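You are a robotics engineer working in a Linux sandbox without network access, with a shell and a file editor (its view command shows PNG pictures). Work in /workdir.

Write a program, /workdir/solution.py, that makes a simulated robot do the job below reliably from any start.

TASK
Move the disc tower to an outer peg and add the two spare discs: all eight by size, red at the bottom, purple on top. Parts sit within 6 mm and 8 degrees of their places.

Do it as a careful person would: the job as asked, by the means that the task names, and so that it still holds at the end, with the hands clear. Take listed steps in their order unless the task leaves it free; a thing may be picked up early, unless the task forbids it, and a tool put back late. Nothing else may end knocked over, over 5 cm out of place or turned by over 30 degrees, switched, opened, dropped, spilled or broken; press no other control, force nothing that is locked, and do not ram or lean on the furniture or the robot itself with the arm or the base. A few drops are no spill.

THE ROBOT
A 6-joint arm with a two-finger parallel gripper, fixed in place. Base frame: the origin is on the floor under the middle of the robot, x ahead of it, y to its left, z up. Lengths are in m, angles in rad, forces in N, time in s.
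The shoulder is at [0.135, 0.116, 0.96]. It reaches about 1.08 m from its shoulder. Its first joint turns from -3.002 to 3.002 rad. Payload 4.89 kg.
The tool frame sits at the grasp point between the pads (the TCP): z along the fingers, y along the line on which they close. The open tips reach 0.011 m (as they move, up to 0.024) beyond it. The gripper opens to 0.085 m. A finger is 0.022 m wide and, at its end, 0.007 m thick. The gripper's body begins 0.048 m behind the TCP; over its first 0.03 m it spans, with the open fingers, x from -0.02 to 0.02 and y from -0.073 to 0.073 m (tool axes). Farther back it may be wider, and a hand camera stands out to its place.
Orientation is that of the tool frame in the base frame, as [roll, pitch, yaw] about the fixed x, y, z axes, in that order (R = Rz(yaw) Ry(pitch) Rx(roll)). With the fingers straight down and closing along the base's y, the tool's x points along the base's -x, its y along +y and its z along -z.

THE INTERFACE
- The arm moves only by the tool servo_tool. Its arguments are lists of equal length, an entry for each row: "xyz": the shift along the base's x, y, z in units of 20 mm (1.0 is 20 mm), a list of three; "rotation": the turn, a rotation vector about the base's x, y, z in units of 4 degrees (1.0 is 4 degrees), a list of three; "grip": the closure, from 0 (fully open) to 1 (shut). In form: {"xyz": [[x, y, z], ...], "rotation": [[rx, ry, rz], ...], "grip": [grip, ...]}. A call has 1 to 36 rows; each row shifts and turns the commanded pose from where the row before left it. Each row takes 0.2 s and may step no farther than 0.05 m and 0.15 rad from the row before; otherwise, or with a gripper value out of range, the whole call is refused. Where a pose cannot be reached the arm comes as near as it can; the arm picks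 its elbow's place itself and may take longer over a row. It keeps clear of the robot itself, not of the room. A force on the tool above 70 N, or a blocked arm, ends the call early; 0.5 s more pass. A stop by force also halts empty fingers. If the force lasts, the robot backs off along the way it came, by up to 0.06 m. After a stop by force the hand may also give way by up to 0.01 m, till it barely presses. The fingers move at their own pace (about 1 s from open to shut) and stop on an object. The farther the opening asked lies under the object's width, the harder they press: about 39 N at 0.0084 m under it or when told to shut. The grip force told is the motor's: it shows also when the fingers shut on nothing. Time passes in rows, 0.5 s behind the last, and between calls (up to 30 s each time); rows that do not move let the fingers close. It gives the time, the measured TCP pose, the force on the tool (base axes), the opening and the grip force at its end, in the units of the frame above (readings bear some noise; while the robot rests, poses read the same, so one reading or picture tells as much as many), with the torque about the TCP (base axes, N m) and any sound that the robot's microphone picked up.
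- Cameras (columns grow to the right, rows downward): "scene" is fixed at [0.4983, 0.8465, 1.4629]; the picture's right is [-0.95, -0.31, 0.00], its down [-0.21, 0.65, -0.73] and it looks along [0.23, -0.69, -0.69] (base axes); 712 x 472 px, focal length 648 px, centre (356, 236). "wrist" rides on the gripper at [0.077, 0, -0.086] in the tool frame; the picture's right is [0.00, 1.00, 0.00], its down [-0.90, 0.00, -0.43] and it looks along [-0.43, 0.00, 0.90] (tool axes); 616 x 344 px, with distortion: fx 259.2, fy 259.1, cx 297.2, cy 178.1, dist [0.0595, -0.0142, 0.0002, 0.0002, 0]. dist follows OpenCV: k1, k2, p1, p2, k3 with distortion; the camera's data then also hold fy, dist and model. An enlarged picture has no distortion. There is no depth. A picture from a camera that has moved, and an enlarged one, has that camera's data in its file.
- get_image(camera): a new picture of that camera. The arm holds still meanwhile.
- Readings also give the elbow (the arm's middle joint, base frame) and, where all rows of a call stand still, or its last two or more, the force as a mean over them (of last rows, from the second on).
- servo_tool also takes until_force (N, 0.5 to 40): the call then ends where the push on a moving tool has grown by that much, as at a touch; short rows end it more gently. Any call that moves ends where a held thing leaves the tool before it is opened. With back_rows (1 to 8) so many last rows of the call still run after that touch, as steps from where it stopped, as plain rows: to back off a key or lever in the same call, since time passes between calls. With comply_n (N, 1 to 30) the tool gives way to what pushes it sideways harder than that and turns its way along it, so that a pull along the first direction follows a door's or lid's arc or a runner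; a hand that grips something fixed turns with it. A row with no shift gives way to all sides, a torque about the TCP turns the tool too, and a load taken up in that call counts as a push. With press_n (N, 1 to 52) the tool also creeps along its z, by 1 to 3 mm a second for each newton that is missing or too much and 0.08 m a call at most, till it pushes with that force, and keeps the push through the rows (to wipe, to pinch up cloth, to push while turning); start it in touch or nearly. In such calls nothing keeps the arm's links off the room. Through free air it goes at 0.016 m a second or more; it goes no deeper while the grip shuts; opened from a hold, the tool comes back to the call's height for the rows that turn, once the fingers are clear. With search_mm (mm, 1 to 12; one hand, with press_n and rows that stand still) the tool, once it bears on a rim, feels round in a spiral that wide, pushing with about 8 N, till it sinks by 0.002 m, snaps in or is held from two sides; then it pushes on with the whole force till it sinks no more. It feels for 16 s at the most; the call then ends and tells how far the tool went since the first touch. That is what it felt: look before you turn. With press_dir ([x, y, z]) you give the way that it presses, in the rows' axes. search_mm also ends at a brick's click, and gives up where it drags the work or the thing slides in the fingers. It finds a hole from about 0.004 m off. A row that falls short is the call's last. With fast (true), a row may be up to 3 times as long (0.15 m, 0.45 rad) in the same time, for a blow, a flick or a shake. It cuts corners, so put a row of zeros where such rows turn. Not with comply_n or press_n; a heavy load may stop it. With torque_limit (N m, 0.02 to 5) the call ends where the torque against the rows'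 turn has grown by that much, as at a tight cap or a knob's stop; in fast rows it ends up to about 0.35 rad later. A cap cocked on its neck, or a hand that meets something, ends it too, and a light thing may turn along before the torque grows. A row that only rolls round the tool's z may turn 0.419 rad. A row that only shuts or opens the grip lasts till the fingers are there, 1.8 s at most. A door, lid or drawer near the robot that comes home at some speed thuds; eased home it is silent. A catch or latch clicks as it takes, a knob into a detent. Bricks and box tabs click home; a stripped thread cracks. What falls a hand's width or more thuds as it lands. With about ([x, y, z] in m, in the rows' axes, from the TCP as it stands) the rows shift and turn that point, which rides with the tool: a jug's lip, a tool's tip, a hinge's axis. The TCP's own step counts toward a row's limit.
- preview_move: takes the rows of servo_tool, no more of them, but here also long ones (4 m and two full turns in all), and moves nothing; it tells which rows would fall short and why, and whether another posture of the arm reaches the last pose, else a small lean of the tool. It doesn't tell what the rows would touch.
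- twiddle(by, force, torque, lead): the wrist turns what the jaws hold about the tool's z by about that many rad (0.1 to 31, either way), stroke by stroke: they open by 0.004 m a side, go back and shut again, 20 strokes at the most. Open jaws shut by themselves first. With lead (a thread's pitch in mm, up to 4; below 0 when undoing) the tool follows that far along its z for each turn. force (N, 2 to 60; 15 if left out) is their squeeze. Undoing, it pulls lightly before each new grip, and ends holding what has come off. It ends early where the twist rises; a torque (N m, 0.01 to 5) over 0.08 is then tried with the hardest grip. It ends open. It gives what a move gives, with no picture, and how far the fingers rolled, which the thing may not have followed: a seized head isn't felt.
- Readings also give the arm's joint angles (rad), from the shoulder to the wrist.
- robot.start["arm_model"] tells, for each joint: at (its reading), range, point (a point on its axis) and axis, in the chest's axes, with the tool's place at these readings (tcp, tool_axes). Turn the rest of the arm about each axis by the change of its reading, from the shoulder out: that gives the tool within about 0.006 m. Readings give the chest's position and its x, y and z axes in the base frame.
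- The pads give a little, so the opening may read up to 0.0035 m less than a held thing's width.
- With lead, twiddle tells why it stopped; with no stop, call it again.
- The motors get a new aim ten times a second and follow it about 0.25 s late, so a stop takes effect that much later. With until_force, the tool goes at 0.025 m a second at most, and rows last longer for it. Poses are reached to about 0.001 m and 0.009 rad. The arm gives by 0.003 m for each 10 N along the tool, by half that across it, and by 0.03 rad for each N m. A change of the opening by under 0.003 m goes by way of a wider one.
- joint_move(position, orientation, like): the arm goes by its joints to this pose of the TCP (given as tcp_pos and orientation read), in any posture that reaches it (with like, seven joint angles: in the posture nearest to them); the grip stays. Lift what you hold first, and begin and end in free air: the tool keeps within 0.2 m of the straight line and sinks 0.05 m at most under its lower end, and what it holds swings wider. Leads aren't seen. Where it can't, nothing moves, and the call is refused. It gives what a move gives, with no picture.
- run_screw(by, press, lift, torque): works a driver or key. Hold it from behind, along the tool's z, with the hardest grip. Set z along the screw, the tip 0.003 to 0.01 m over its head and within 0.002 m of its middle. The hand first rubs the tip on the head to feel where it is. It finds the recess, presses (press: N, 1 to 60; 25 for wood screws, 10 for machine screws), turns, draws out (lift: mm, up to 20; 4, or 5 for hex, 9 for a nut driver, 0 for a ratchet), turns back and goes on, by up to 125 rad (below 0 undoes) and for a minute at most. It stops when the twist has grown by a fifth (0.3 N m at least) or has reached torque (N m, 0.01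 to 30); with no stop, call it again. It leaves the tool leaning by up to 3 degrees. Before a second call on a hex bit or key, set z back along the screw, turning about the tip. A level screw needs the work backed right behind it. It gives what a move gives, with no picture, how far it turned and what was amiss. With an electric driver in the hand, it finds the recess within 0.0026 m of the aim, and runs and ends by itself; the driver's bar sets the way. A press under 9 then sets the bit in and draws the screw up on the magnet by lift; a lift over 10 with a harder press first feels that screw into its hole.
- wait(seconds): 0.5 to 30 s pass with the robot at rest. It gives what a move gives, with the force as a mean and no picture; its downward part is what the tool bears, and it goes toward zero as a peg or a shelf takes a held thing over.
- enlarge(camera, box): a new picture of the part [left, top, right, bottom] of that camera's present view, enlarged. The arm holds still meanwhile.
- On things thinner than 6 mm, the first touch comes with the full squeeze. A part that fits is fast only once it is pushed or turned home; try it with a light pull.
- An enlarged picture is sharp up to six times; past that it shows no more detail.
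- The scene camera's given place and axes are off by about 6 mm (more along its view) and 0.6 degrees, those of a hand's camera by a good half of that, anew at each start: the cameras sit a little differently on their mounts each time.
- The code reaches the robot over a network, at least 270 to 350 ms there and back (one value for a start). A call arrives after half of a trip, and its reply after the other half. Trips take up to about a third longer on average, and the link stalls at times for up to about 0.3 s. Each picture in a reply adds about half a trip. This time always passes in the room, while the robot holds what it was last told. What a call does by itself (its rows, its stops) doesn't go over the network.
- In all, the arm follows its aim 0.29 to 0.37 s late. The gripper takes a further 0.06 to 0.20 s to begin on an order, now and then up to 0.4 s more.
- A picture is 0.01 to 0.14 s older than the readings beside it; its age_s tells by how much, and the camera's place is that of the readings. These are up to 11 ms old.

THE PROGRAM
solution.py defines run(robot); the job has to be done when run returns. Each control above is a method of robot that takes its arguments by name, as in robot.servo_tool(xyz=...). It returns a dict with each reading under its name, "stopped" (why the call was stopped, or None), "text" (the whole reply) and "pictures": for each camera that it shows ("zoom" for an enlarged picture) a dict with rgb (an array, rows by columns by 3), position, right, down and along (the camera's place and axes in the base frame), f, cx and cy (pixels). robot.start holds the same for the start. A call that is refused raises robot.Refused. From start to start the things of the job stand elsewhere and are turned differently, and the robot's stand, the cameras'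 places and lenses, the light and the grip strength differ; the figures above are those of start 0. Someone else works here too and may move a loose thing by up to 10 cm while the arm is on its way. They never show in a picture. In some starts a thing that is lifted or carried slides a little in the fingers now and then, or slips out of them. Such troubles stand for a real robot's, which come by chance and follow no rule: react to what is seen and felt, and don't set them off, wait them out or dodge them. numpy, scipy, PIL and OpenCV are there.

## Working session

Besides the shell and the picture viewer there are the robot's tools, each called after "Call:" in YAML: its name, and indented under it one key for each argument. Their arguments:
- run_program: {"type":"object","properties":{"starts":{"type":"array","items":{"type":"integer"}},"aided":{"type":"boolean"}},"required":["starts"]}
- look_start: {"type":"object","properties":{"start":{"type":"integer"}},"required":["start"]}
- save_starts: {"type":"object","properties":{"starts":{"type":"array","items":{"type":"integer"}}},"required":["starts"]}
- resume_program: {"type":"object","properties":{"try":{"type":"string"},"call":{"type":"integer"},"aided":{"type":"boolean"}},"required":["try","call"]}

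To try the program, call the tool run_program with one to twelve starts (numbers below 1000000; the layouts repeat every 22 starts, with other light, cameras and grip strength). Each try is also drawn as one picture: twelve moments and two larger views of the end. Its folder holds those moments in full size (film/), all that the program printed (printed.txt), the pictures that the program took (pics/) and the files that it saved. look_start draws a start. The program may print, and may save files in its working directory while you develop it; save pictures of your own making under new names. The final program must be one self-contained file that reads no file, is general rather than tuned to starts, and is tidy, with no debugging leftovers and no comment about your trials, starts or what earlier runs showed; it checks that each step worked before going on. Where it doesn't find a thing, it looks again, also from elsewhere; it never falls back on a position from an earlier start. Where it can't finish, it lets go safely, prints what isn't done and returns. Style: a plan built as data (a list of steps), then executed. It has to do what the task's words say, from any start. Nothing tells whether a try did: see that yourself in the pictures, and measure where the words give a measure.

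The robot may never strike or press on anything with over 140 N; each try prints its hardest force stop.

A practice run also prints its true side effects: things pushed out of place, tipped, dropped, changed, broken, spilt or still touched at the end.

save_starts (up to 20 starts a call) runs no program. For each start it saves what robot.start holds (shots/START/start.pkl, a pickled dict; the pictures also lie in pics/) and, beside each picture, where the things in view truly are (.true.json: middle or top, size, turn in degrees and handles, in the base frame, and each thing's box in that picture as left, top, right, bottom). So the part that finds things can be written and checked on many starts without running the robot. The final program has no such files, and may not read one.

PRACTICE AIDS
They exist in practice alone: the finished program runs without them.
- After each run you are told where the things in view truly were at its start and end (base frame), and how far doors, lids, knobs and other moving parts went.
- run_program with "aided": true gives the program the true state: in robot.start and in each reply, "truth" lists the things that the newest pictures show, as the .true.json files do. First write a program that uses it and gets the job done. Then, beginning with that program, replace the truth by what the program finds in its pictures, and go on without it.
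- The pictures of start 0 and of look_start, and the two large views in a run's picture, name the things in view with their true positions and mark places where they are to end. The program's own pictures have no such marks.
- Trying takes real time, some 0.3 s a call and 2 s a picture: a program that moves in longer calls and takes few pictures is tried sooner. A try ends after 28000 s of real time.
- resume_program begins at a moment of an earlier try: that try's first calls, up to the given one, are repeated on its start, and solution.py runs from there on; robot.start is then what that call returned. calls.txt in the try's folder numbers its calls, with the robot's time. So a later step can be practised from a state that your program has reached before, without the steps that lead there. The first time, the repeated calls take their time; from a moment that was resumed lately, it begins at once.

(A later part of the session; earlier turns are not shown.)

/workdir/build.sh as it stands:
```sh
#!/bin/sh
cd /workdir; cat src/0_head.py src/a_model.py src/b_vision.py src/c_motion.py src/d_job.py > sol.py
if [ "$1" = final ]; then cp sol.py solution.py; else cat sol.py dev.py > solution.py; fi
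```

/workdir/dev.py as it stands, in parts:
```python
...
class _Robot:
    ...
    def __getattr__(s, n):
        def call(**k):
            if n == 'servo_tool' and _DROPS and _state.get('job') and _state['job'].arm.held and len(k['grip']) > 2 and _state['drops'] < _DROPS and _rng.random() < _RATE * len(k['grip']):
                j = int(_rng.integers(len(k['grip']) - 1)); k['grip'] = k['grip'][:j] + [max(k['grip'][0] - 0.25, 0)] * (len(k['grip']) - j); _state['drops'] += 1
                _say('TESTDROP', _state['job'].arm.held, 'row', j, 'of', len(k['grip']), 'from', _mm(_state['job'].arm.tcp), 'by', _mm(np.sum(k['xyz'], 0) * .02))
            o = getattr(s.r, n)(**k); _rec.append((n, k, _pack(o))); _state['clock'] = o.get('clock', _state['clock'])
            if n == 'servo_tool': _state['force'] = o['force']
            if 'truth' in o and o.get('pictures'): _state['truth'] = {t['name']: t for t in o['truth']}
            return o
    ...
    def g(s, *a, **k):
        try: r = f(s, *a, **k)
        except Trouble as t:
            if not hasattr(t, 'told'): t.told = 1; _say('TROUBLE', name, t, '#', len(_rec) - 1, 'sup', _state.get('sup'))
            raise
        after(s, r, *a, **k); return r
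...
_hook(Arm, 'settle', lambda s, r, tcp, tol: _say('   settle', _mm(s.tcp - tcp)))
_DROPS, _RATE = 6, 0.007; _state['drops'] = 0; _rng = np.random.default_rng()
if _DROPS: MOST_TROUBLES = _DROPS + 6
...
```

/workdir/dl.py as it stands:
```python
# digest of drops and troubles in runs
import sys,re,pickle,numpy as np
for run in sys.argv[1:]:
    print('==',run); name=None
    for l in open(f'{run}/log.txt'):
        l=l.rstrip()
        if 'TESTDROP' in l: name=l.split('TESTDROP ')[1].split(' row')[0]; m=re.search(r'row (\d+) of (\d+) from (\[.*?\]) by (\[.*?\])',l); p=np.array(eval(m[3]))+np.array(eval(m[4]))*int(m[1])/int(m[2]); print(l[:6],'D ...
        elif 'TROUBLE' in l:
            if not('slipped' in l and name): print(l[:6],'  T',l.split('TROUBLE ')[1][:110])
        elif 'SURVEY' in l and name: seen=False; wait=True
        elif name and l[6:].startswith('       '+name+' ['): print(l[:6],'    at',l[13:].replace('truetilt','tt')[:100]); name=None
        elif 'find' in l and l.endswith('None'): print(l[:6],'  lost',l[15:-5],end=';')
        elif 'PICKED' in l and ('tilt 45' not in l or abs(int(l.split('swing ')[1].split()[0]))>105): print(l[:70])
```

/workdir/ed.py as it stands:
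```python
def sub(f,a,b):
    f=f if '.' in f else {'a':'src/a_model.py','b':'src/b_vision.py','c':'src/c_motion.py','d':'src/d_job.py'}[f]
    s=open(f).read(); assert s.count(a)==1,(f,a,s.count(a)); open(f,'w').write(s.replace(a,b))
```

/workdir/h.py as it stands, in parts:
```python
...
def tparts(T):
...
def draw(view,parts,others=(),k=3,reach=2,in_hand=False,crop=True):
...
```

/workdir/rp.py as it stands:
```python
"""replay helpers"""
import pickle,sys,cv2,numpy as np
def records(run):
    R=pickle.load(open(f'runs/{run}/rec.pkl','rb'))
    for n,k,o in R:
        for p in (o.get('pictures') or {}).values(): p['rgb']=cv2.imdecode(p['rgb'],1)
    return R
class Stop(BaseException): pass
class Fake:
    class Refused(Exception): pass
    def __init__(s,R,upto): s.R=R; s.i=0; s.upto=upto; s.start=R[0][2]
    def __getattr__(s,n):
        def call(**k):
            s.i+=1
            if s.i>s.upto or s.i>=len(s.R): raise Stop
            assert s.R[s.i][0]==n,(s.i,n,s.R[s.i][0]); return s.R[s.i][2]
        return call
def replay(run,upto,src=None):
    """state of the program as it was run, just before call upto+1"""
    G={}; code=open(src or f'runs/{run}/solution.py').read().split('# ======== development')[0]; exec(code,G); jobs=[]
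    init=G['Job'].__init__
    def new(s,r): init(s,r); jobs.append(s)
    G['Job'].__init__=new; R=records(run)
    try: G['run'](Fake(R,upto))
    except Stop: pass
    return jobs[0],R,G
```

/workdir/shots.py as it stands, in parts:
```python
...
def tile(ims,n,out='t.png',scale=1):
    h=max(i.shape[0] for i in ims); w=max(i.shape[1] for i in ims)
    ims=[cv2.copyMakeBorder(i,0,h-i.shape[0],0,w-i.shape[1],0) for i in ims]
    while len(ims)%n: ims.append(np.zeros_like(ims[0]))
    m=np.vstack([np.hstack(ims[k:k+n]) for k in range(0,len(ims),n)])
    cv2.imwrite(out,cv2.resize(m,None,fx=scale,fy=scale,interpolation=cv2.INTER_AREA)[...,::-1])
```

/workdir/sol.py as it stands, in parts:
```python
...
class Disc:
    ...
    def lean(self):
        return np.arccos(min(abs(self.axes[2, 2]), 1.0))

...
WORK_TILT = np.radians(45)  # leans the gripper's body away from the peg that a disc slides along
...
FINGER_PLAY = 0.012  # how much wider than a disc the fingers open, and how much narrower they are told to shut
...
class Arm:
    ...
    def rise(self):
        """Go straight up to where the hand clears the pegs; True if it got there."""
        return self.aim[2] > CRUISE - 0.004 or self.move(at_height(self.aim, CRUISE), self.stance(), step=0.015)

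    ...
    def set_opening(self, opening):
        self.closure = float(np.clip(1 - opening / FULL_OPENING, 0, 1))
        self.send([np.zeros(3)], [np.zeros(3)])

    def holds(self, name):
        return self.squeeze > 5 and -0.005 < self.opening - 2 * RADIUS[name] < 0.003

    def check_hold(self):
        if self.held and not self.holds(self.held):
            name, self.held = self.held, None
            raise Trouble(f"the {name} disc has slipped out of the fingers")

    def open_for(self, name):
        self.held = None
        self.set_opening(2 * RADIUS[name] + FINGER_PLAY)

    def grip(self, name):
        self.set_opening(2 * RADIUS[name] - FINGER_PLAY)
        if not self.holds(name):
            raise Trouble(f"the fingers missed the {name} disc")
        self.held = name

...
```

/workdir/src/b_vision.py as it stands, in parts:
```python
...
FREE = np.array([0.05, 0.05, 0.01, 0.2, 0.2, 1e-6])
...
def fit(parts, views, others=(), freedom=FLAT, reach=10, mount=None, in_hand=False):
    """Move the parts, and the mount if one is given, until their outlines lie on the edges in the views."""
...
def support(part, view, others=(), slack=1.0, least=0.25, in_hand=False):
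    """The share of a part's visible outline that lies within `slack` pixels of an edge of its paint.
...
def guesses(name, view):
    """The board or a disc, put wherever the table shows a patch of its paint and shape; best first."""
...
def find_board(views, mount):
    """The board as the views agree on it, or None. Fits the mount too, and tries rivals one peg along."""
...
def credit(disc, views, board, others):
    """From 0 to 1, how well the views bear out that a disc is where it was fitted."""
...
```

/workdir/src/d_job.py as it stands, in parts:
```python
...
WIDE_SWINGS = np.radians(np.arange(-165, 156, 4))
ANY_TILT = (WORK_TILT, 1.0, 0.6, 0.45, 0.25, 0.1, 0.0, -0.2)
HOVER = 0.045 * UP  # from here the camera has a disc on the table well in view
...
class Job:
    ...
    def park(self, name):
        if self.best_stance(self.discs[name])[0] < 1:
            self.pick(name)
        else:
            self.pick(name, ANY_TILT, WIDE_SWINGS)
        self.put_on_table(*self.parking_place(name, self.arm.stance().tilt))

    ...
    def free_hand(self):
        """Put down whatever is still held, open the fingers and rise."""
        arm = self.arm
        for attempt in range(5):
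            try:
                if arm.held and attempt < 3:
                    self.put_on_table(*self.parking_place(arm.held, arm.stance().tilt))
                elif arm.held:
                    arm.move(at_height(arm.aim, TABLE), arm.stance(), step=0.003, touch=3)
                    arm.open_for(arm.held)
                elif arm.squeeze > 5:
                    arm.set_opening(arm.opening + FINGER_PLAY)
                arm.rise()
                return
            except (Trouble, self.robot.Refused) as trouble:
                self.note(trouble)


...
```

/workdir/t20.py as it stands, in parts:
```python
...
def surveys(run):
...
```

```bash
cd /workdir; python dl.py runs/016_* | cut -c1-150 | sed 's/the way down was not free.*/bump/'; grep -m1 -B5 "way down" runs/016_start38/log.txt | cut -c1-120;  grep -m1 -B5 "way down" runs/016_start39/log.txt | cut -c1-120
```

```text
== runs/016_start37
 115.0 DROP pink [867 596 805]
 140.9     at pink [867.8, 603.0, 787.7] 0.0 None  err [-0.2, 0.0, -0.3] tt 0
 300.3 DROP blue [548 687 960]
 323.5     at blue [487.2, 734.5, 787.7] 0.0 None  err [-0.8, -0.5, -0.3] tt 0
 378.4 DROP red [741 493 817]
 404.1   lost red; 404.1   lost red; 433.9   lost red; 445.8   lost red; 459.7   lost red; 473.5   lost red; 490.3   lost red;== runs/016_start38
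  22.3   lost red;  22.3   lost red;  77.0 DROP small green [894 346 876]
 106.5   lost red; 106.5   lost red; 133.4     at small green [862.5, 318.4, 787.7] 0.0 None  err [-0.5, 0.4, -0.3] tt 0
 153.7 DROP pink [879 246 962]
 185.9   lost red; 185.9   lost red; 211.4     at pink [918.5, 172.3, 787.7] 0.0 None  err [-0.5, 0.3, -0.3] tt 0
 283.2 DROP large green [877 246 869]
 305.7   lost red; 305.7   lost red; 332.2     at large green [878.4, 253.5, 830.4] 0.0 (0, 2)  err [-0.6, -0.5, -0.6] tt 0
 403.1 PICKED orange tilt 57 swing -93 w 0.3
 403.1 DROP orange [738 248 960]
 437.7   lost red; 437.7   lost red; 463.4     at orange [741.2, 196.0, 787.7] 0.0 None  err [-0.8, 0.0, -0.3] tt 180
 489.7 PICKED blue tilt 57 swing 83 w 0.7
 510.7   T lower bump
 534.9   T lower bump
 561.2   T lower bump
 589.6   T lower bump
 615.5   lost blue; 615.5   lost red; 615.5   lost blue; 681.5 DROP red [805 248 812]
 803.5 DROP large green [801 247 944]
 826.9     at large green [809.6, 248.4, 845.7] 0.0 (-1, 3)  err [-0.4, -0.6, -0.3] tt 0
== runs/016_start39
 135.3 DROP yellow [810 269 828]
 164.3     at yellow [815.8, 275.0, 787.7] 0.0 None  err [-0.2, -1.0, -0.3] tt 0
 195.6 DROP large green [763 419 939]
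 216.8     at large green [770.4, 423.5, 830.4] 0.0 (0, 2)  err [-0.6, 0.5, -0.6] tt 0
 252.6 PICKED large green tilt 57 swing 3 w 1.1
 266.2   T lower bump
 352.3 PICKED orange tilt 57 swing 3 w 0.7
 367.8   T lower bump
 387.5   T lower bump
 403.3 DROP orange [882 509 951]
 433.7     at orange [807.1, 524.6, 787.7] 0.0 None  err [0.1, 0.6, -0.3] tt 0
 473.5 PICKED blue tilt 57 swing 3 w -0.2
 488.7   T lower bump
 498.6 DROP blue [557 629 961]
 520.4     at blue [544.0, 683.4, 787.7] 0.0 None  err [-2.0, 0.4, -0.3] tt 0
 571.9 DROP red [720 474 812]
 595.9   lost red; 595.9   lost red; 623.1   lost red; 635.0   lost red; 648.6   lost red; 662.5   lost red; 680.0   lost red;== runs/016_start40
 129.6 DROP yellow [842 316 961]
 156.3     at yellow [876.6, 414.3, 787.7] 0.0 None  err [0.6, 0.3, -0.3] tt 180
 273.2 DROP blue [733 368 838]
 294.9     at blue [734.2, 375.4, 799.7] 0.0 (0, 0)  err [0.2, -0.6, -0.3] tt 0
 333.5 PICKED blue tilt 57 swing 47 w -0.7
 384.5 DROP red [662 384 929]
 410.7     at red [667.6, 385.5, 799.7] 0.0 (1, 0)  err [-0.4, 0.5, -0.3] tt 0
 589.8 DROP yellow [667 379 936]
 613.0     at yellow [667.0, 385.9, 861.1] 0.0 (1, 4)  err [-0.0, -0.1, 0.1] tt 180
 686.8 DROP small green [726 284 853]
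 708.0     at small green [685.5, 245.7, 787.7] 0.0 None  err [-0.5, -0.3, -0.3] tt 180
 489.7    move True [0.4, -0.2, 1.3] F [-0.4, -0.7, 0.3] w 0.0581 22.7 
 489.7 PICKED blue tilt 57 swing 83 w 0.7
 489.7 spot blue [556.7, 461.1] swing -30
 503.1    move True [-1.9, 0.4, -0.4] F [0.1, 0.9, -0.4] w 0.0581 22.9 
 510.7    move False [0.8, -0.5, 2.0] F [-0.2, 0.5, 0.5] w 0.0581 22.3 stopped in row 16: the force on the tool changed 
 510.7 TROUBLE lower the way down was not free (stopped in row 16: the force on the tool changed by as much as was asked
 252.6    move True [-0.0, -0.5, -1.2] F [0.5, 0.5, 0.0] w 0.0493 30.8 
 252.6 PICKED large green tilt 57 swing 3 w 1.1
 252.6 spot large green [920.9, 415.6] swing 45
 258.8    move True [-1.0, -0.4, 0.2] F [0.5, -0.3, -0.4] w 0.0493 31.3 
 266.2    move False [-0.6, 0.6, 1.7] F [-0.2, -0.1, -0.9] w 0.0493 30.9 stopped in row 16: the force on the tool change
 266.2 TROUBLE lower the way down was not free (stopped in row 16: the force on the tool changed by as much as was asked
```

```bash
cd /workdir; grep -A7 "TESTDROP red" runs/016_start37/log.txt | cut -c1-110; python - <<'E'
from ed import sub
sub('c','''            name, self.held = self.held, None
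            raise''','''            name = self.held
            self.open_for(name)
            raise''')
sub('c','''        if not self.holds(name):
            raise''','''        if not self.holds(name):
            self.open_for(name)
            raise''')
sub('d','''                elif arm.squeeze > 5:
                    arm.set_opening(arm.opening + FINGER_PLAY)
''','')
sub('d','"""Put down whatever is still held, open the fingers and rise."""','"""Put down whatever is still held, if need be just where the hand is, and rise."""')
sub('d','(WORK_TILT, 1.0, 0.6,','(WORK_TILT, 0.6,')
sub('d','[0] < 1:','[0] < 2:')
sub('dev.py',"""_rng.random() < _RATE * len(k['grip']):
                j = int(_rng.integers(len(k['grip']) - 1));""","""_state['job'].arm.tcp[2] > .95 and 'until_force' not in k and _rng.random() < _RATE and len(_J := [j for j in range(1, len(k['grip']) - 1) if .012 < np.linalg.norm((_state['job'].arm.tcp + np.sum(k['xyz'][:j], 0) * .02 - _state['job'].board.centre)[:2]) < .11]):
                j = int(_rng.choice(_J));""")
sub('dev.py','6, 0.007','7, 0.5')
E
./build.sh
```

```text
 378.4 TESTDROP red row 4 of 17 from [740.6, 493.5, 820.1] by [-0.2, -0.2, -11.4]
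 382.8 TROUBLE move the red disc has slipped out of the fingers # 128 sup 0.81
 386.4    move True [-1.1, 0.1, -0.9] F [-1.4, 1.0, -0.6] w 0.063 34.0 
 389.6    move True [-1.4, 0.8, -0.3] F [-0.5, -0.2, 0.5] w 0.063 34.2 
 393.1    move True [2.0, -0.2, -1.7] F [0.1, -0.1, -0.8] w 0.063 33.6 
 396.5    move True [-1.0, -1.0, -0.1] F [-1.3, -0.4, -0.1] w 0.063 33.9 
 400.8    move True [0.3, 0.4, 0.9] F [-0.1, -0.6, -0.3] w 0.063 34.1 
 404.1    move True [1.1, -1.4, 1.0] F [0.7, -0.7, -0.6] w 0.063 34.1 
```

Call:
run_program:
  starts: [41,42,43,37]
  aided: true

```text
start 41: the program ran to its end; ended at 926 s after 312 calls; force stops 0; side effects: none; picture: runs/017_start41/film.png
truly, at the start (base frame, m): wooden peg board middle [0.709, 0.569, 0.852], turned -68.0 degrees; red disc middle [0.583, 0.471, 0.788], turned -50.0 degrees; blue disc middle [0.709, 0.568, 0.8], turned -65.0 degrees; orange disc middle [0.709, 0.569, 0.815], turned -48.0 degrees; large green disc middle [0.709, 0.568, 0.831], turned -31.0 degrees; yellow disc middle [0.71, 0.568, 0.846], turned -14.0 degrees; pink disc middle [0.708, 0.569, 0.861], turned 3.0 degrees; small green disc middle [0.709, 0.569, 0.876], turned 20.0 degrees; purple disc middle [0.795, 0.42, 0.788], turned 1.0 degrees
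truly, at the end (base frame, m): wooden peg board middle [0.709, 0.569, 0.852], turned -68.0 degrees; red disc middle [0.734, 0.506, 0.8], turned 122.0 degrees; blue disc middle [0.734, 0.506, 0.815], turned -13.0 degrees; orange disc middle [0.981, 0.636, 0.792], turned 19.0 degrees; large green disc middle [0.882, 0.595, 0.788], turned 155.0 degrees; yellow disc middle [0.633, 0.445, 0.788], turned 27.0 degrees; pink disc middle [0.595, 0.61, 0.788], turned 30.0 degrees; small green disc middle [0.609, 0.542, 0.788], turned 60.0 degrees; purple disc middle [0.795, 0.42, 0.788], turned 1.0 degrees; terminal cover middle [0.626, 0.792, 0.816], turned to -0.0 degrees (shut 0.0, open 85.0); mains cord middle [0.95, 0.639, 0.783]; red stop button middle [0.57, 0.887, 0.869], slid to 0.0 (shut 0.0, open 0.004); power unit middle [0.642, 0.875, 0.818], turned -45.0 degrees; black capacitor middle [0.655, 0.95, 0.863], turned -45.0 degrees
truly, parts that move: terminal cover turns from 0 (shut) to 85 (open) degrees: -0 at the start, -0 to -0 on the way, -0 at the end; red stop button slides from 0 (shut) to 4 (open) mm: 0 at the start, 0 to 0 on the way, 0 at the end
Trouble: the yellow disc has slipped out of the fingers.
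Trouble: the large green disc has slipped out of the fingers.
Trouble: the orange disc has slipped out of the fingers.
Trouble: the blue disc has slipped out of the fingers.
Trouble: the red disc has slipped out of the fingers.
Trouble: the fingers missed the red disc.
Trouble: the orange disc has slipped out of the fingers.
Trouble: the orange disc has slipped out of the fingers.
Trouble: the hand can't get at the orange disc.
Trouble: the hand can't get at the orange disc.
Trouble: the hand can't get at the orange disc.
Trouble: the hand can't get at the orange disc.
Trouble: the hand can't get at the orange disc.
Not done. Not stacked: orange, large green, yellow, pink, small green, purple. Not found: none.

start 42: the program ran to its end; ended at 1120 s after 416 calls; force stops 0; side effects: none; picture: runs/017_start42/film.png
truly, at the start (base frame, m): wooden peg board middle [0.71, 0.362, 0.852], turned 14.0 degrees; red disc middle [0.575, 0.483, 0.788], turned 38.0 degrees; blue disc middle [0.711, 0.362, 0.8], turned 17.0 degrees; orange disc middle [0.71, 0.362, 0.815], turned 34.0 degrees; large green disc middle [0.711, 0.362, 0.831], turned 51.0 degrees; yellow disc middle [0.711, 0.363, 0.846], turned 68.0 degrees; pink disc middle [0.71, 0.361, 0.861], turned 85.0 degrees; small green disc middle [0.711, 0.362, 0.876], turned 102.0 degrees; purple disc middle [0.766, 0.186, 0.788], turned 76.0 degrees
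truly, at the end (base frame, m): wooden peg board middle [0.711, 0.362, 0.852], turned 14.0 degrees; red disc middle [0.644, 0.346, 0.8], turned 62.0 degrees; blue disc middle [0.644, 0.346, 0.815], turned -160.0 degrees; orange disc middle [0.644, 0.348, 0.831], turned 122.0 degrees; large green disc middle [0.645, 0.348, 0.846], turned -112.0 degrees; yellow disc middle [0.644, 0.348, 0.861], turned -104.0 degrees; pink disc middle [0.644, 0.348, 0.876], turned -165.0 degrees; small green disc middle [0.644, 0.348, 0.892], turned -71.0 degrees; purple disc middle [0.645, 0.347, 0.907], turned -13.0 degrees; terminal cover middle [0.661, 0.615, 0.816], turned to -0.0 degrees (shut 0.0, open 85.0); mains cord middle [0.986, 0.462, 0.783]; red stop button middle [0.606, 0.71, 0.869], slid to 0.0 (shut 0.0, open 0.004); power unit middle [0.678, 0.698, 0.818], turned -45.0 degrees
truly, parts that move: terminal cover turns from 0 (shut) to 85 (open) degrees: -0 at the start, -0 to -0 on the way, -0 at the end; red stop button slides from 0 (shut) to 4 (open) mm: 0 at the start, 0 to 0 on the way, 0 at the end
Trouble: the blue disc has slipped out of the fingers.
Trouble: the red disc has slipped out of the fingers.
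Trouble: the blue disc has slipped out of the fingers.
Trouble: the blue disc has slipped out of the fingers.
Trouble: the orange disc has slipped out of the fingers.
Trouble: the orange disc has slipped out of the fingers.
Trouble: the orange disc has slipped out of the fingers.
Done: all eight discs are on an outer peg, by size.

start 43: the program ran to its end; ended at 1360 s after 509 calls; force stops 0; side effects: disc green on the floor; picture: runs/017_start43/film.png
truly, at the start (base frame, m): wooden peg board middle [0.652, 0.529, 0.852], turned -40.0 degrees; red disc middle [0.497, 0.505, 0.788], turned -149.0 degrees; blue disc middle [0.652, 0.529, 0.8], turned -38.0 degrees; orange disc middle [0.652, 0.53, 0.815], turned -21.0 degrees; large green disc middle [0.652, 0.529, 0.831], turned -4.0 degrees; yellow disc middle [0.653, 0.529, 0.846], turned 13.0 degrees; pink disc middle [0.651, 0.529, 0.861], turned 30.0 degrees; small green disc middle [0.653, 0.529, 0.876], turned 47.0 degrees; purple disc middle [0.7, 0.336, 0.788], turned 89.0 degrees
truly, at the end (base frame, m): wooden peg board middle [0.654, 0.53, 0.852], turned -40.0 degrees; red disc middle [0.601, 0.573, 0.8], turned 40.0 degrees; blue disc middle [0.601, 0.573, 0.815], turned -108.0 degrees; orange disc middle [0.601, 0.573, 0.831], turned -27.0 degrees; yellow disc middle [0.508, 0.609, 0.788], turned 0.0 degrees; pink disc middle [0.757, 0.416, 0.788], turned 10.0 degrees; small green disc middle [0.636, 0.433, 0.788], turned 62.0 degrees; purple disc middle [0.7, 0.336, 0.788], turned 89.0 degrees
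truly, parts that move: terminal cover turns from 0 (shut) to 85 (open) degrees: -0 at the start, -0 to -0 on the way, -0 at the end; red stop button slides from 0 (shut) to 4 (open) mm: 0 at the start, 0 to 0 on the way, 0 at the end
Trouble: the large green disc has slipped out of the fingers.
Trouble: the red disc has slipped out of the fingers.
Trouble: the red disc has slipped out of the fingers.
Trouble: the red disc has slipped out of the fingers.
Trouble: the red disc has slipped out of the fingers.
Trouble: the blue disc has slipped out of the fingers.
Trouble: the blue disc has slipped out of the fingers.
Not done. Not stacked: large green, yellow, pink, small green, purple. Not found: large green.

start 37: the program ran to its end; ended at 810 s after 266 calls; force stops 0; side effects: spare red on the floor; picture: runs/017_start37/film.png
truly, at the start (base frame, m): wooden peg board middle [0.734, 0.564, 0.852], turned -80.0 degrees; red disc middle [0.562, 0.655, 0.788], turned 161.0 degrees; blue disc middle [0.733, 0.563, 0.8], turned -78.0 degrees; orange disc middle [0.734, 0.564, 0.815], turned -61.0 degrees; large green disc middle [0.733, 0.564, 0.831], turned -44.0 degrees; yellow disc middle [0.734, 0.564, 0.846], turned -27.0 degrees; pink disc middle [0.733, 0.564, 0.861], turned -10.0 degrees; small green disc middle [0.734, 0.564, 0.876], turned 7.0 degrees; purple disc middle [0.836, 0.439, 0.788], turned -76.0 degrees
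truly, at the end (base frame, m): wooden peg board middle [0.734, 0.565, 0.852], turned -80.0 degrees; red disc middle [0.865, 0.319, 0.008], turned -51.0 degrees; blue disc middle [0.622, 0.561, 0.788], turned -92.0 degrees; orange disc middle [0.863, 0.597, 0.788], turned -30.0 degrees; large green disc middle [0.919, 0.453, 0.788], turned -11.0 degrees; yellow disc middle [0.877, 0.524, 0.788], turned 25.0 degrees; pink disc middle [0.966, 0.593, 0.788], turned 78.0 degrees; small green disc middle [0.767, 0.392, 0.788], turned -131.0 degrees; purple disc middle [0.836, 0.439, 0.788], turned -76.0 degrees
truly, parts that move: terminal cover turns from 0 (shut) to 85 (open) degrees: -0 at the start, -0 to -0 on the way, -0 at the end; red stop button slides from 0 (shut) to 4 (open) mm: 0 at the start, 0 to 0 on the way, 0 at the end
Trouble: the small green disc has slipped out of the fingers.
Trouble: the pink disc has slipped out of the fingers.
Trouble: the orange disc has slipped out of the fingers.
Trouble: the blue disc has slipped out of the fingers.
Trouble: the red disc has slipped out of the fingers.
Trouble: the red disc has slipped out of the fingers.
Trouble: the red disc has slipped out of the fingers.
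Not done. Not stacked: red, blue, orange, large green, yellow, pink, small green, purple. Not found: red.
```

```bash
cd /workdir; python dl.py runs/017_* | sed 's/the way down was not free.*/bump/; s/  err.*tt/ tt/; s/ *[0-9.]*   lost \([a-z ]*\);/L /g' | cut -c1-110 | tr '\n' '|' | sed 's/  */ /g; s/==/\n/g'
```

```text
 runs/017_start37| 62.4 DROP small green [731 480 962]|L L L 129.6 at small green [766.6, 392.1, 787.7] 0.0 None tt 0| 149.6 DROP pink [770 577 962]|L L L L L 238.4 at pink [965.3, 592.7, 787.7] 0.0 None tt 0| 346.3 DROP orange [812 584 960]| 375.2 at orange [862.7, 596.4, 787.7] 0.0 None tt 0| 412.8 DROP blue [679 579 962]|L L L 471.6 at blue [622.5, 561.3, 787.7] 0.0 None tt 0| 496.8 DROP red [677 549 962]|L L L L L L L L 603.4 at red [683.3, 515.3, 794.8] 16.8 None tt 17| 634.5 DROP red [657 541 961]|L L L 693.6 at red [613.6, 670.0, 787.7] 0.0 None tt 180| 718.4 DROP red [711 536 961]|L L L L L L L 
 runs/017_start41| 133.8 DROP yellow [700 546 961]| 157.5 at yellow [633.4, 444.9, 787.7] 0.0 None tt 180| 196.6 DROP large green [776 592 961]| 220.7 at large green [881.3, 594.7, 787.7] 0.0 None tt 180| 259.5 DROP orange [660 571 961]| 282.4 at orange [628.9, 580.5, 787.7] 0.0 None tt 0| 322.6 DROP blue [774 530 960]| 345.4 at blue [878.0, 454.9, 787.7] 0.0 None tt 0| 385.9 DROP red [632 481 961]|L 409.4 at red [580.9, 556.8, 796.2] 22.3 None tt 158| 447.0 T pick the fingers missed the red disc # 149 sup 0.98|L 630.7 PICKED orange tilt 26 swing -37 w 0.8| 670.6 DROP orange [630 571 961]| 693.0 at orange [681.3, 549.6, 799.7] 0.0 None tt 0| 732.0 DROP orange [756 517 960]| 755.8 at orange [980.4, 636.2, 792.3] 11.5 None tt 169| 775.0 T pick the hand can't get at the orange disc # 268 sup 0.7| 811.8 T pick the hand can't get at the orange disc # 279 sup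 0.62| 848.7 T pick the hand can't get at the orange disc # 290 sup 0.61| 887.7 T pick the hand can't get at the orange disc # 301 sup 0.63| 925.5 T pick the hand can't get at the orange disc # 312 sup 0.65|
 runs/017_start42| 262.0 DROP blue [745 379 961]| 287.6 at blue [718.5, 451.9, 787.7] 0.0 None tt 180| 326.6 DROP red [607 410 962]| 348.3 at red [672.1, 529.1, 797.2] 26.3 None tt 153| 384.2 PICKED red tilt 34 swing 55 w -0.7| 466.4 DROP blue [692 417 961]| 490.9 at blue [691.7, 492.2, 787.7] 0.0 None tt 0| 528.3 DROP blue [649 372 961]| 551.0 at blue [644.4, 344.1, 815.0] 0.0 (-1, 1) tt 0| 587.6 DROP orange [801 309 960]| 612.2 at orange [799.8, 266.5, 792.0] 12.1 None tt 12| 691.4 DROP orange [635 382 961]| 714.9 at orange [620.5, 408.9, 787.7] 0.0 None tt 180| 754.4 DROP orange [631 375 962]| 778.4 at orange [633.6, 412.2, 787.7] 0.0 None tt 0| 817.2 PICKED orange tilt 6 swing 87 w -0.8|
 runs/017_start43| 175.2 DROP large green [691 536 961]|L L L L L L L 378.7 DROP red [538 536 961]|L L L L L L L 461.9 at red [531.2, 522.4, 787.7] 0.0 None tt 180| 486.8 DROP red [581 564 961]|L L L L L L L 571.5 at red [563.7, 504.8, 787.7] 0.0 None tt 0| 595.9 DROP red [566 517 961]|L L L L L L L 678.8 at red [585.2, 525.7, 797.0] 24.2 None tt 25| 787.6 DROP red [553 553 961]|L L L L L L L 874.3 at red [555.4, 535.2, 794.1] 16.9 None tt 17| 989.1 DROP blue [640 555 960]|L L L L L L L 1076.0 at blue [693.1, 598.2, 787.7] 0.0 None tt 0|1100.7 PICKED blue tilt 6 swing -9 w -0.3|1100.7 DROP blue [629 544 962]|L L L L L L L 1186.7 at blue [560.6, 464.9, 787.7] 0.0 None tt 0|L L L L L L L |
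```

```bash
cd /workdir; grep "find.*None\|SURVEY" runs/017_start37/log.txt | cut -c1-60 | sed 's/  */ /g' | head -22 | tr '\n' '|'; echo; grep -B9 "missed" runs/017_start41/log.txt | cut -c1-120; python - <<'E'
import rp
R=rp.records('017_start41')
for i in (148,149): print({k:R[i][2][k] for k in('width','finger_force','force','orientation')})
E
cat > t22.py <<'E'
from t20 import *
run,k,name=sys.argv[1],int(sys.argv[2]),sys.argv[3]
i,V,T,mount=list(surveys(run))[k]; V=V[:5]; b=find_board(V,mount); P=tparts(T); P.pop('board'); d=P.pop(name); oth=[b,*P.values()]
print(i,d.centre,T[name+' disc']['tilt']); fit([d],V,oth,FREE); print(d.centre,d.lean(),[support(d,v,oth,least=.15) for v in V],credit(d,V,b,oth),[[g.centre.round(2).tolist() for g in guesses(name,v)] for v in V])
cv2.imwrite('t.png',tile([draw(v,[d],oth,k=1,crop=False) for v in V],3)[...,::-1]) if 0 else cv2.imwrite('t.png',np.vstack([np.hstack([draw(v,[d],oth,k=1,crop=False) for v in W]) for W in (V[:3],V[2:])])[...,::-1])
E
```

```text
 24.2 SURVEY # 11 bmark [0.65, 0.68, 0.71, 0.62, 0.61] boar| 90.1 find small green None| 90.1 find small green None| 120.0 find small green None| 129.6 SURVEY # 39 bmark [0.67, 0.68, 0.73, 0.6, 0.64] board| 178.1 find small green None| 178.1 find small green None| 206.2 find small green None| 215.2 find small green None| 225.7 find small green None| 238.4 SURVEY # 75 bmark [0.67, 0.71, 0.75, 0.66, 0.65] boar| 375.2 SURVEY # 122 bmark [0.76, 0.81, 0.84, 0.78, 0.7] boar| 436.4 find small green None| 436.4 find small green None| 462.3 find small green None| 471.6 SURVEY # 150 bmark [0.69, 0.72, 0.84, 0.74, 0.66] boa| 519.5 find small green None| 519.5 find small green None| 545.4 find small green None| 555.3 find small green None| 565.9 find small green None| 577.4 find small green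 None|
 409.4       small green [607.2, 542.7, 787.7] 0.0 None  err [-0.8, -0.3, -0.3] truetilt 0
 434.5    move True [-0.3, -0.1, -0.7] F [0.0, -0.7, 0.1] w 0.074 0.1 
 439.8    move True [-1.2, 0.8, 0.3] F [0.2, -0.2, -0.1] w 0.074 0.0 
 439.8 disc red 0.2 sup 0.96  err [0.1, -0.3, 0.2] truetilt 158 # 145
 439.8 share red 1.0
 443.1    move True [-0.4, 0.2, 0.4] F [-0.3, -0.5, 0.2] w 0.074 0.1 
 443.1 disc red 0.3 sup 0.98  err [0.3, -0.3, 0.4] truetilt 158 # 147
 443.1 share red 0.94
 443.1    settle [-0.4, 0.2, 0.4]
 447.0 TROUBLE pick the fingers missed the red disc # 149 sup 0.98
{'width': 0.0504, 'finger_force': 0.8, 'force': [0.1, 0.4, 0.2], 'orientation': [3.14, 0.787, -2.833]}
{'width': 0.0743, 'finger_force': 0.0, 'force': [1.7, 0.8, 0.7], 'orientation': [3.14, 0.787, -2.833]}
```

```bash
cd /workdir && ls && cat build.sh dev.py && wc src/*.py && cat src/0_head.py src/a_model.py
```

```text
build.sh
dev.py
dl.py
ed.py
h.py
held.pkl
held.py
k2.py
kin.py
m0.png
m1.png
m2.png
m3.png
marks.py
meas.py
mont.py
o2.txt
pics
proto1.py
proto2.py
proto3.py
rect.py
rp.py
runs
shots
shots.py
slides.py
sol.py
solution.py
src
start0
t.png
t1.py
t10.py
t11.py
t12.py
t13.py
t14.py
t15.py
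t16.py
t17.py
t18.py
t19.py
t2.py
t20.py
t21.py
t22.py
t3.py
t4.py
t5.py
t6.py
t7.py
t8.py
t9.py
tile.py
#!/bin/sh
cd /workdir; cat src/0_head.py src/a_model.py src/b_vision.py src/c_motion.py src/d_job.py > sol.py
if [ "$1" = final ]; then cp sol.py solution.py; else cat sol.py dev.py > solution.py; fi


# ======== development wrapper: logs and records, changes nothing
import pickle as _pk, time as _tm, traceback as _tb, sys as _sys
_log = None; _rec = []; _state = {'clock': 0, 'truth': {}}
def _say(*a): print(f"{_state['clock']:6.1f}", *a, file=_log, flush=True)
def _pack(o):
    o = dict(o)
    if o.get('pictures'):
        o['pictures'] = {k: {**p, 'rgb': cv2.imencode('.png', p['rgb'])[1]} for k, p in o['pictures'].items()}
    return o
class _Robot:
    def __init__(s, r): s.r = r; s.start = r.start; s.Refused = r.Refused; _rec.append(('start', {}, _pack(r.start)))
    def __getattr__(s, n):
        def call(**k):
            if n == 'servo_tool' and _DROPS and _state.get('job') and _state['job'].arm.held and len(k['grip']) > 2 and _state['drops'] < _DROPS and _state['job'].arm.tcp[2] > .95 and 'until_force' not in k and _rng.random() < _RATE and len(_J := [j for j in range(1, len(k['grip']) - 1) if .012 < np.linalg.norm((_state['job'].arm.tcp + np.sum(k['xyz'][:j], 0) * .02 - _state['job'].board.centre)[:2]) < .11]):
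                j = int(_rng.choice(_J)); k['grip'] = k['grip'][:j] + [max(k['grip'][0] - 0.25, 0)] * (len(k['grip']) - j); _state['drops'] += 1
                _say('TESTDROP', _state['job'].arm.held, 'row', j, 'of', len(k['grip']), 'from', _mm(_state['job'].arm.tcp), 'by', _mm(np.sum(k['xyz'], 0) * .02))
            o = getattr(s.r, n)(**k); _rec.append((n, k, _pack(o))); _state['clock'] = o.get('clock', _state['clock'])
            if n == 'servo_tool': _state['force'] = o['force']
            if 'truth' in o and o.get('pictures'): _state['truth'] = {t['name']: t for t in o['truth']}
            return o
        return call
def _mm(v): return np.round(np.array(v, float) * 1000, 1).tolist()
def _err(p):
    t = _state['truth'].get('wooden peg board' if p.name == 'board' else p.name + ' disc')
    return '' if t is None else f" err {_mm((p.centre - t['centre'])[:2 if p.name == 'board' else 3])} truetilt {t['tilt']}"
def _hook(cls, name, after):
    f = getattr(cls, name)
    def g(s, *a, **k):
        try: r = f(s, *a, **k)
        except Trouble as t:
            if not hasattr(t, 'told'): t.told = 1; _say('TROUBLE', name, t, '#', len(_rec) - 1, 'sup', _state.get('sup'))
            raise
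        after(s, r, *a, **k); return r
    setattr(cls, name, g)
_support = support
def support(*a, **k):
    r = _support(*a, **k); _state['sup'] = None if r is None else round(float(r), 2); return r
_find = find_disc
def find_disc(name, views, board, others):
    d = _find(name, views, board, others)
    _say('   find', name, None if d is None else (round(float(credit(d, views, board, others)), 2), len(views)))
    return d
_fb = find_board
def find_board(views, mount):
    b = _fb(views, mount); _state['bmark'] = b and [round(float(_support(b, v) or 0), 2) for v in views]; return b
def _survey(s, r):
    _say('SURVEY #', len(_rec) - 1, 'bmark', _state.get('bmark'), 'board', _mm(s.board.centre[:2]), round(float(np.degrees(np.arctan2(*s.board.axes[1::-1, 0]))), 1), _err(s.board), 'mount', _mm(s.arm.mount.place), 'spots', len(s.tabletop.spots), 'tall', len(s.tabletop.tall))
    for d in s.discs.values(): _say('     ', d.name, _mm(d.centre), round(float(np.degrees(d.lean())), 1), s.board.seat_of(d), _err(d))
_hook(Job, 'survey', _survey)
_hook(Job, 'track_disc', lambda s, r, d, *a, **k: _say('disc', d.name, _mm(r), 'sup', _state['sup'], _err(d), '#', len(_rec) - 1))
_hook(Job, 'track_board', lambda s, r, *a: _say('board', _mm(r), 'sup', _state['sup'], _err(s.board), '#', len(_rec) - 1))
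_hook(Job, 'track', lambda s, r, d, v: _say('share', d.name, round(float(paint_share(d, v)), 2)))
_hook(Job, 'track_held', lambda s, r, *a: _say('held', s.arm.held, r is not None, 'off', _mm(s.discs[s.arm.held].centre - s.arm.tcp - s.arm.frame @ s.arm.stance().pinch(s.arm.held)), 'lean', round(float(np.degrees(s.discs[s.arm.held].lean())), 1), 'sup', _state['sup'], _err(s.discs[s.arm.held]), '#', len(_rec) - 1))
_hook(Job, 'parking_place', lambda s, r, n, t: _say('spot', n, _mm(r[0][:2]), 'swing', round(float(np.degrees(r[1].azimuth - bearing(r[0]))))))
_hook(Job, 'pick', lambda s, r, n, *a: _say('PICKED', n, 'tilt', round(float(np.degrees(s.arm.stance().tilt))), 'swing', round(float(np.degrees(s.arm.stance().azimuth - bearing(s.discs[n].centre)))), 'w', _mm(s.arm.opening - 2 * RADIUS[n])))
_hook(Job, 'set_down', lambda s, r, tcp, *a, **k: _say('SET', _mm(s.arm.tcp - tcp)))
for _n in ('park', 'stack', 'put_on_peg', 'put_on_table', 'lower'): _hook(Job, _n, lambda *a, **k: 0)
_hook(Arm, 'move', lambda s, r, tcp, st, step=.03, touch=None: _say('   move', r, _mm(s.tcp - tcp), 'F', _state['force'], 'w', s.opening, s.squeeze, s.stopped or ''))
_hook(Arm, 'settle', lambda s, r, tcp, tol: _say('   settle', _mm(s.tcp - tcp)))
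_DROPS, _RATE = 7, 0.5; _state['drops'] = 0; _rng = np.random.default_rng()
if _DROPS: MOST_TROUBLES = _DROPS + 6
_hook(Job, '__init__', lambda s, *a: _state.update(job=s))
_run = run
def run(robot):
    global _log
    _log = open('log.txt', 'w')
    try: _run(_Robot(robot))
    finally: _pk.dump(_rec, open('rec.pkl', 'wb')); _say('cpu', _tm.process_time())
    7    75   385 src/0_head.py
  170   915  7245 src/a_model.py
  291  2074 16031 src/b_vision.py
  175   952  8094 src/c_motion.py
  357  1927 17574 src/d_job.py
 1000  5943 49329 total
"""Stack all eight discs of a peg game by size on one outer peg.

The fingers are too thick to work between two piles on neighbouring pegs, so the tower is first laid out
on the table, disc by disc, and then all eight are threaded on from the largest up. Every part is found by
fitting its outline to the pictures. After any trouble the robot looks over the table and plans anew.
"""

import itertools
from typing import NamedTuple

import cv2
import numpy as np
from scipy.spatial.transform import Rotation

# ---------------------------------------------------------------- the game and the hand (m, rad)

UP = np.array([0.0, 0.0, 1.0])
TABLE = 0.78
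PLANK = np.array([0.2004, 0.0792, 0.012])
PEG_TOP, PEG_PITCH, PEG_RADIUS = 0.145, 0.0682, 0.0054
THICK = 0.01535
RIM = THICK / 2
DISCS = ["red", "blue", "orange", "large green", "yellow", "pink", "small green", "purple"]
RADIUS = {name: (0.062 - 0.0046 * rank) / 2 for rank, name in enumerate(DISCS)}
# Hue range (degrees), saturation range and least brightness of each surface.
PAINT = {
    "red": (-4, 8, 0.45, 1, 0.2),
    "blue": (192, 220, 0.38, 1, 0.18),
    "orange": (10, 28, 0.5, 1, 0.2),
    "large green": (80, 128, 0.45, 1, 0.12),
    "yellow": (48, 64, 0.48, 1, 0.25),
    "pink": (-20, -2, 0.38, 1, 0.2),
    "small green": (60, 102, 0.28, 0.62, 0.22),
    "purple": (255, 290, 0.32, 1, 0.15),
    "peg": (22, 62, 0.22, 0.55, 0.3),
    "plank": (-180, 180, 0, 0.3, 0.5),
}
FULL_OPENING = 0.0854


def unit(v):
    return v / np.maximum(np.linalg.norm(v, axis=-1, keepdims=True), 1e-9)


def heading(angle):
    return np.stack([np.cos(angle), np.sin(angle), np.zeros_like(angle)], axis=-1)


def turn(vector):
    return Rotation.from_rotvec(vector).as_matrix()


def circle(count):
    return heading(np.arange(count) * 2 * np.pi / count)


def fingertip(opening):
    """How far the fingertips reach beyond the TCP; they swing on links as they close."""
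    return np.sqrt(0.0575 ** 2 - (0.037 - (FULL_OPENING - opening) / 2) ** 2) - 0.033


def finger_boxes(opening):
    """Both fingers as boxes (lowest corner, highest corner) in the tool frame."""
    z, y = fingertip(opening), opening / 2
    one = np.array([[(-0.011, y, z - 0.040), (0.011, y + 0.0075, z)],
                    [(-0.010, y, z - 0.045), (0.010, y + 0.014, z - 0.005)],
                    [(-0.014, y, z - 0.058), (0.014, y + 0.031, z - 0.044)]])
    return np.vstack([one, np.sort(one * [1, -1, 1], axis=1)])


def hand_boxes(opening):
    """Fingers, gripper body, flange and camera as boxes in the tool frame."""
    y = max(opening / 2 + 0.031, 0.068)
    return np.vstack([finger_boxes(opening),
                      [[(-0.020, -y, -0.100), (0.020, y, fingertip(opening) - 0.058)],
                       [(-0.040, -0.040, -0.290), (0.040, 0.040, -0.085)],
                       [(-0.056, -0.019, -0.125), (-0.030, 0.019, -0.083)],
                       [(0.030, -0.008, -0.125), (0.080, 0.008, -0.092)],
                       [(0.064, -0.016, -0.121), (0.091, 0.016, -0.081)],
                       [(0.080, -0.016, -0.115), (0.098, 0.016, -0.092)]]])


def as_balls(centres, radius):
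    return np.c_[centres, np.full(len(centres), radius)]


class Disc:
    """A flat ring with a rounded rim."""

    def __init__(self, name, centre, axes=np.eye(3)):
        self.name, self.radius = name, RADIUS[name]
        self.centre, self.axes = np.array(centre, float), axes

    def lean(self):
        return np.arccos(min(abs(self.axes[2, 2]), 1.0))

    def bodies(self):
        """Its volume as balls (x, y, z, radius), by name of body."""
        ring = (self.radius - RIM) * circle(16) @ self.axes.T
        return {self.name: as_balls(self.centre + np.vstack([ring, ring[::2] / 2]), RIM)}

    def outline(self, eye):
        """Points on its silhouette and their outward normals: (body, paint, points, normals)."""
        axis, bulge = self.axes[:, 2], min(0.0072, 0.43 * self.radius)
        sight = unit(self.centre - eye)
        side = unit(np.cross(sight, axis + 1e-4))
        flat = circle(64) * [max(abs(sight @ axis), 0.05) ** 0.7, 1, 0]
        normals = flat[:, :1] * side + flat[:, 1:2] * np.cross(side, sight)
        points = self.centre
        for _ in range(4):
            ray = unit(points - eye)
            normals = unit(normals - ray * np.sum(normals * ray, axis=-1, keepdims=True))
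            upward = np.outer(normals @ axis, axis)
            outward = normals - upward
            rim = bulge ** 2 * outward + RIM ** 2 * upward
            rim /= np.linalg.norm(bulge * outward + RIM * upward, axis=1, keepdims=True)
            points = self.centre + (self.radius - bulge) * unit(outward) + rim
        return [(self.name, self.name, points, normals)]


class Board:
    """The plank with its pegs -1, 0 and 1 and any discs given as its load; its centre is that of its underside."""

    name = "board"

    def __init__(self, centre, axes, load=()):
        self.centre, self.axes = np.array(centre, float), axes
        self.offsets = {disc.name: (disc.centre - self.centre) @ axes for disc in load}

    def load(self):
        return [Disc(name, self.centre + self.axes @ offset) for name, offset in self.offsets.items()]

    def peg(self, index, height):
        return self.centre + index * PEG_PITCH * self.axes[:, 0] + np.multiply.outer(height, self.axes[:, 2])

    def seat(self, index, level):
        return self.peg(index, PLANK[2] + THICK * (level + 0.5))

    def seat_of(self, disc):
        """(peg, level) if the disc is on a peg, else None."""
        for index in (-1, 0, 1):
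            offset = disc.centre - self.seat(index, 0)
            if np.linalg.norm(offset[:2]) < 0.006 and offset[2] > -RIM:
                return index, round(offset[2] / THICK)
        return None

    def bodies(self):
        half = PLANK / 2 - PLANK[2] / 2
        grid = [(x, y, PLANK[2] / 2) for x in np.linspace(-half[0], half[0], 24)
                for y in np.linspace(-half[1], half[1], 9)]
        heights = np.arange(PEG_TOP - PEG_RADIUS, PLANK[2], -0.005)
        return {"plank": as_balls(self.centre + grid @ self.axes.T, PLANK[2] / 2),
                **{index: as_balls(self.peg(index, heights), PEG_RADIUS) for index in (-1, 0, 1)},
                **{disc.name: disc.bodies()[disc.name] for disc in self.load()}}

    def outline(self, eye):
        pieces = [piece for disc in self.load() for piece in disc.outline(eye)]
        for index in (-1, 0, 1):
            shaft = self.peg(index, np.linspace(PLANK[2] + 0.006, PEG_TOP - 0.009, 20))
            cap = self.peg(index, PEG_TOP - PEG_RADIUS)
            side = unit(np.cross(cap - eye, self.axes[:, 2]))
            arc = circle(16)[1:8]
            over = arc[:, :1] * side + arc[:, 1:2] * unit(np.cross(side, cap - eye))
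            normals = np.vstack([[side] * 20, [-side] * 20, over])
            pieces.append((index, "peg", np.vstack([shaft, shaft, [cap] * 7]) + PEG_RADIUS * normals, normals))
        for across, along, count in ((0, 1, 10), (1, 0, 24)):
            for sign in (-1, 1):
                outward = sign * self.axes[:, across]
                middle = self.centre + outward * PLANK[across] / 2
                if outward @ (eye - middle) < 0:
                    middle = middle + PLANK[2] * self.axes[:, 2]
                points = middle + np.outer(np.linspace(-1, 1, count) * (PLANK[along] / 2 - 0.006), self.axes[:, along])
                normal = unit(np.cross(self.axes[:, along], middle - eye))
                pieces.append(("plank", "plank", points, np.tile(normal * np.sign(normal @ outward), (count, 1))))
        return pieces
```

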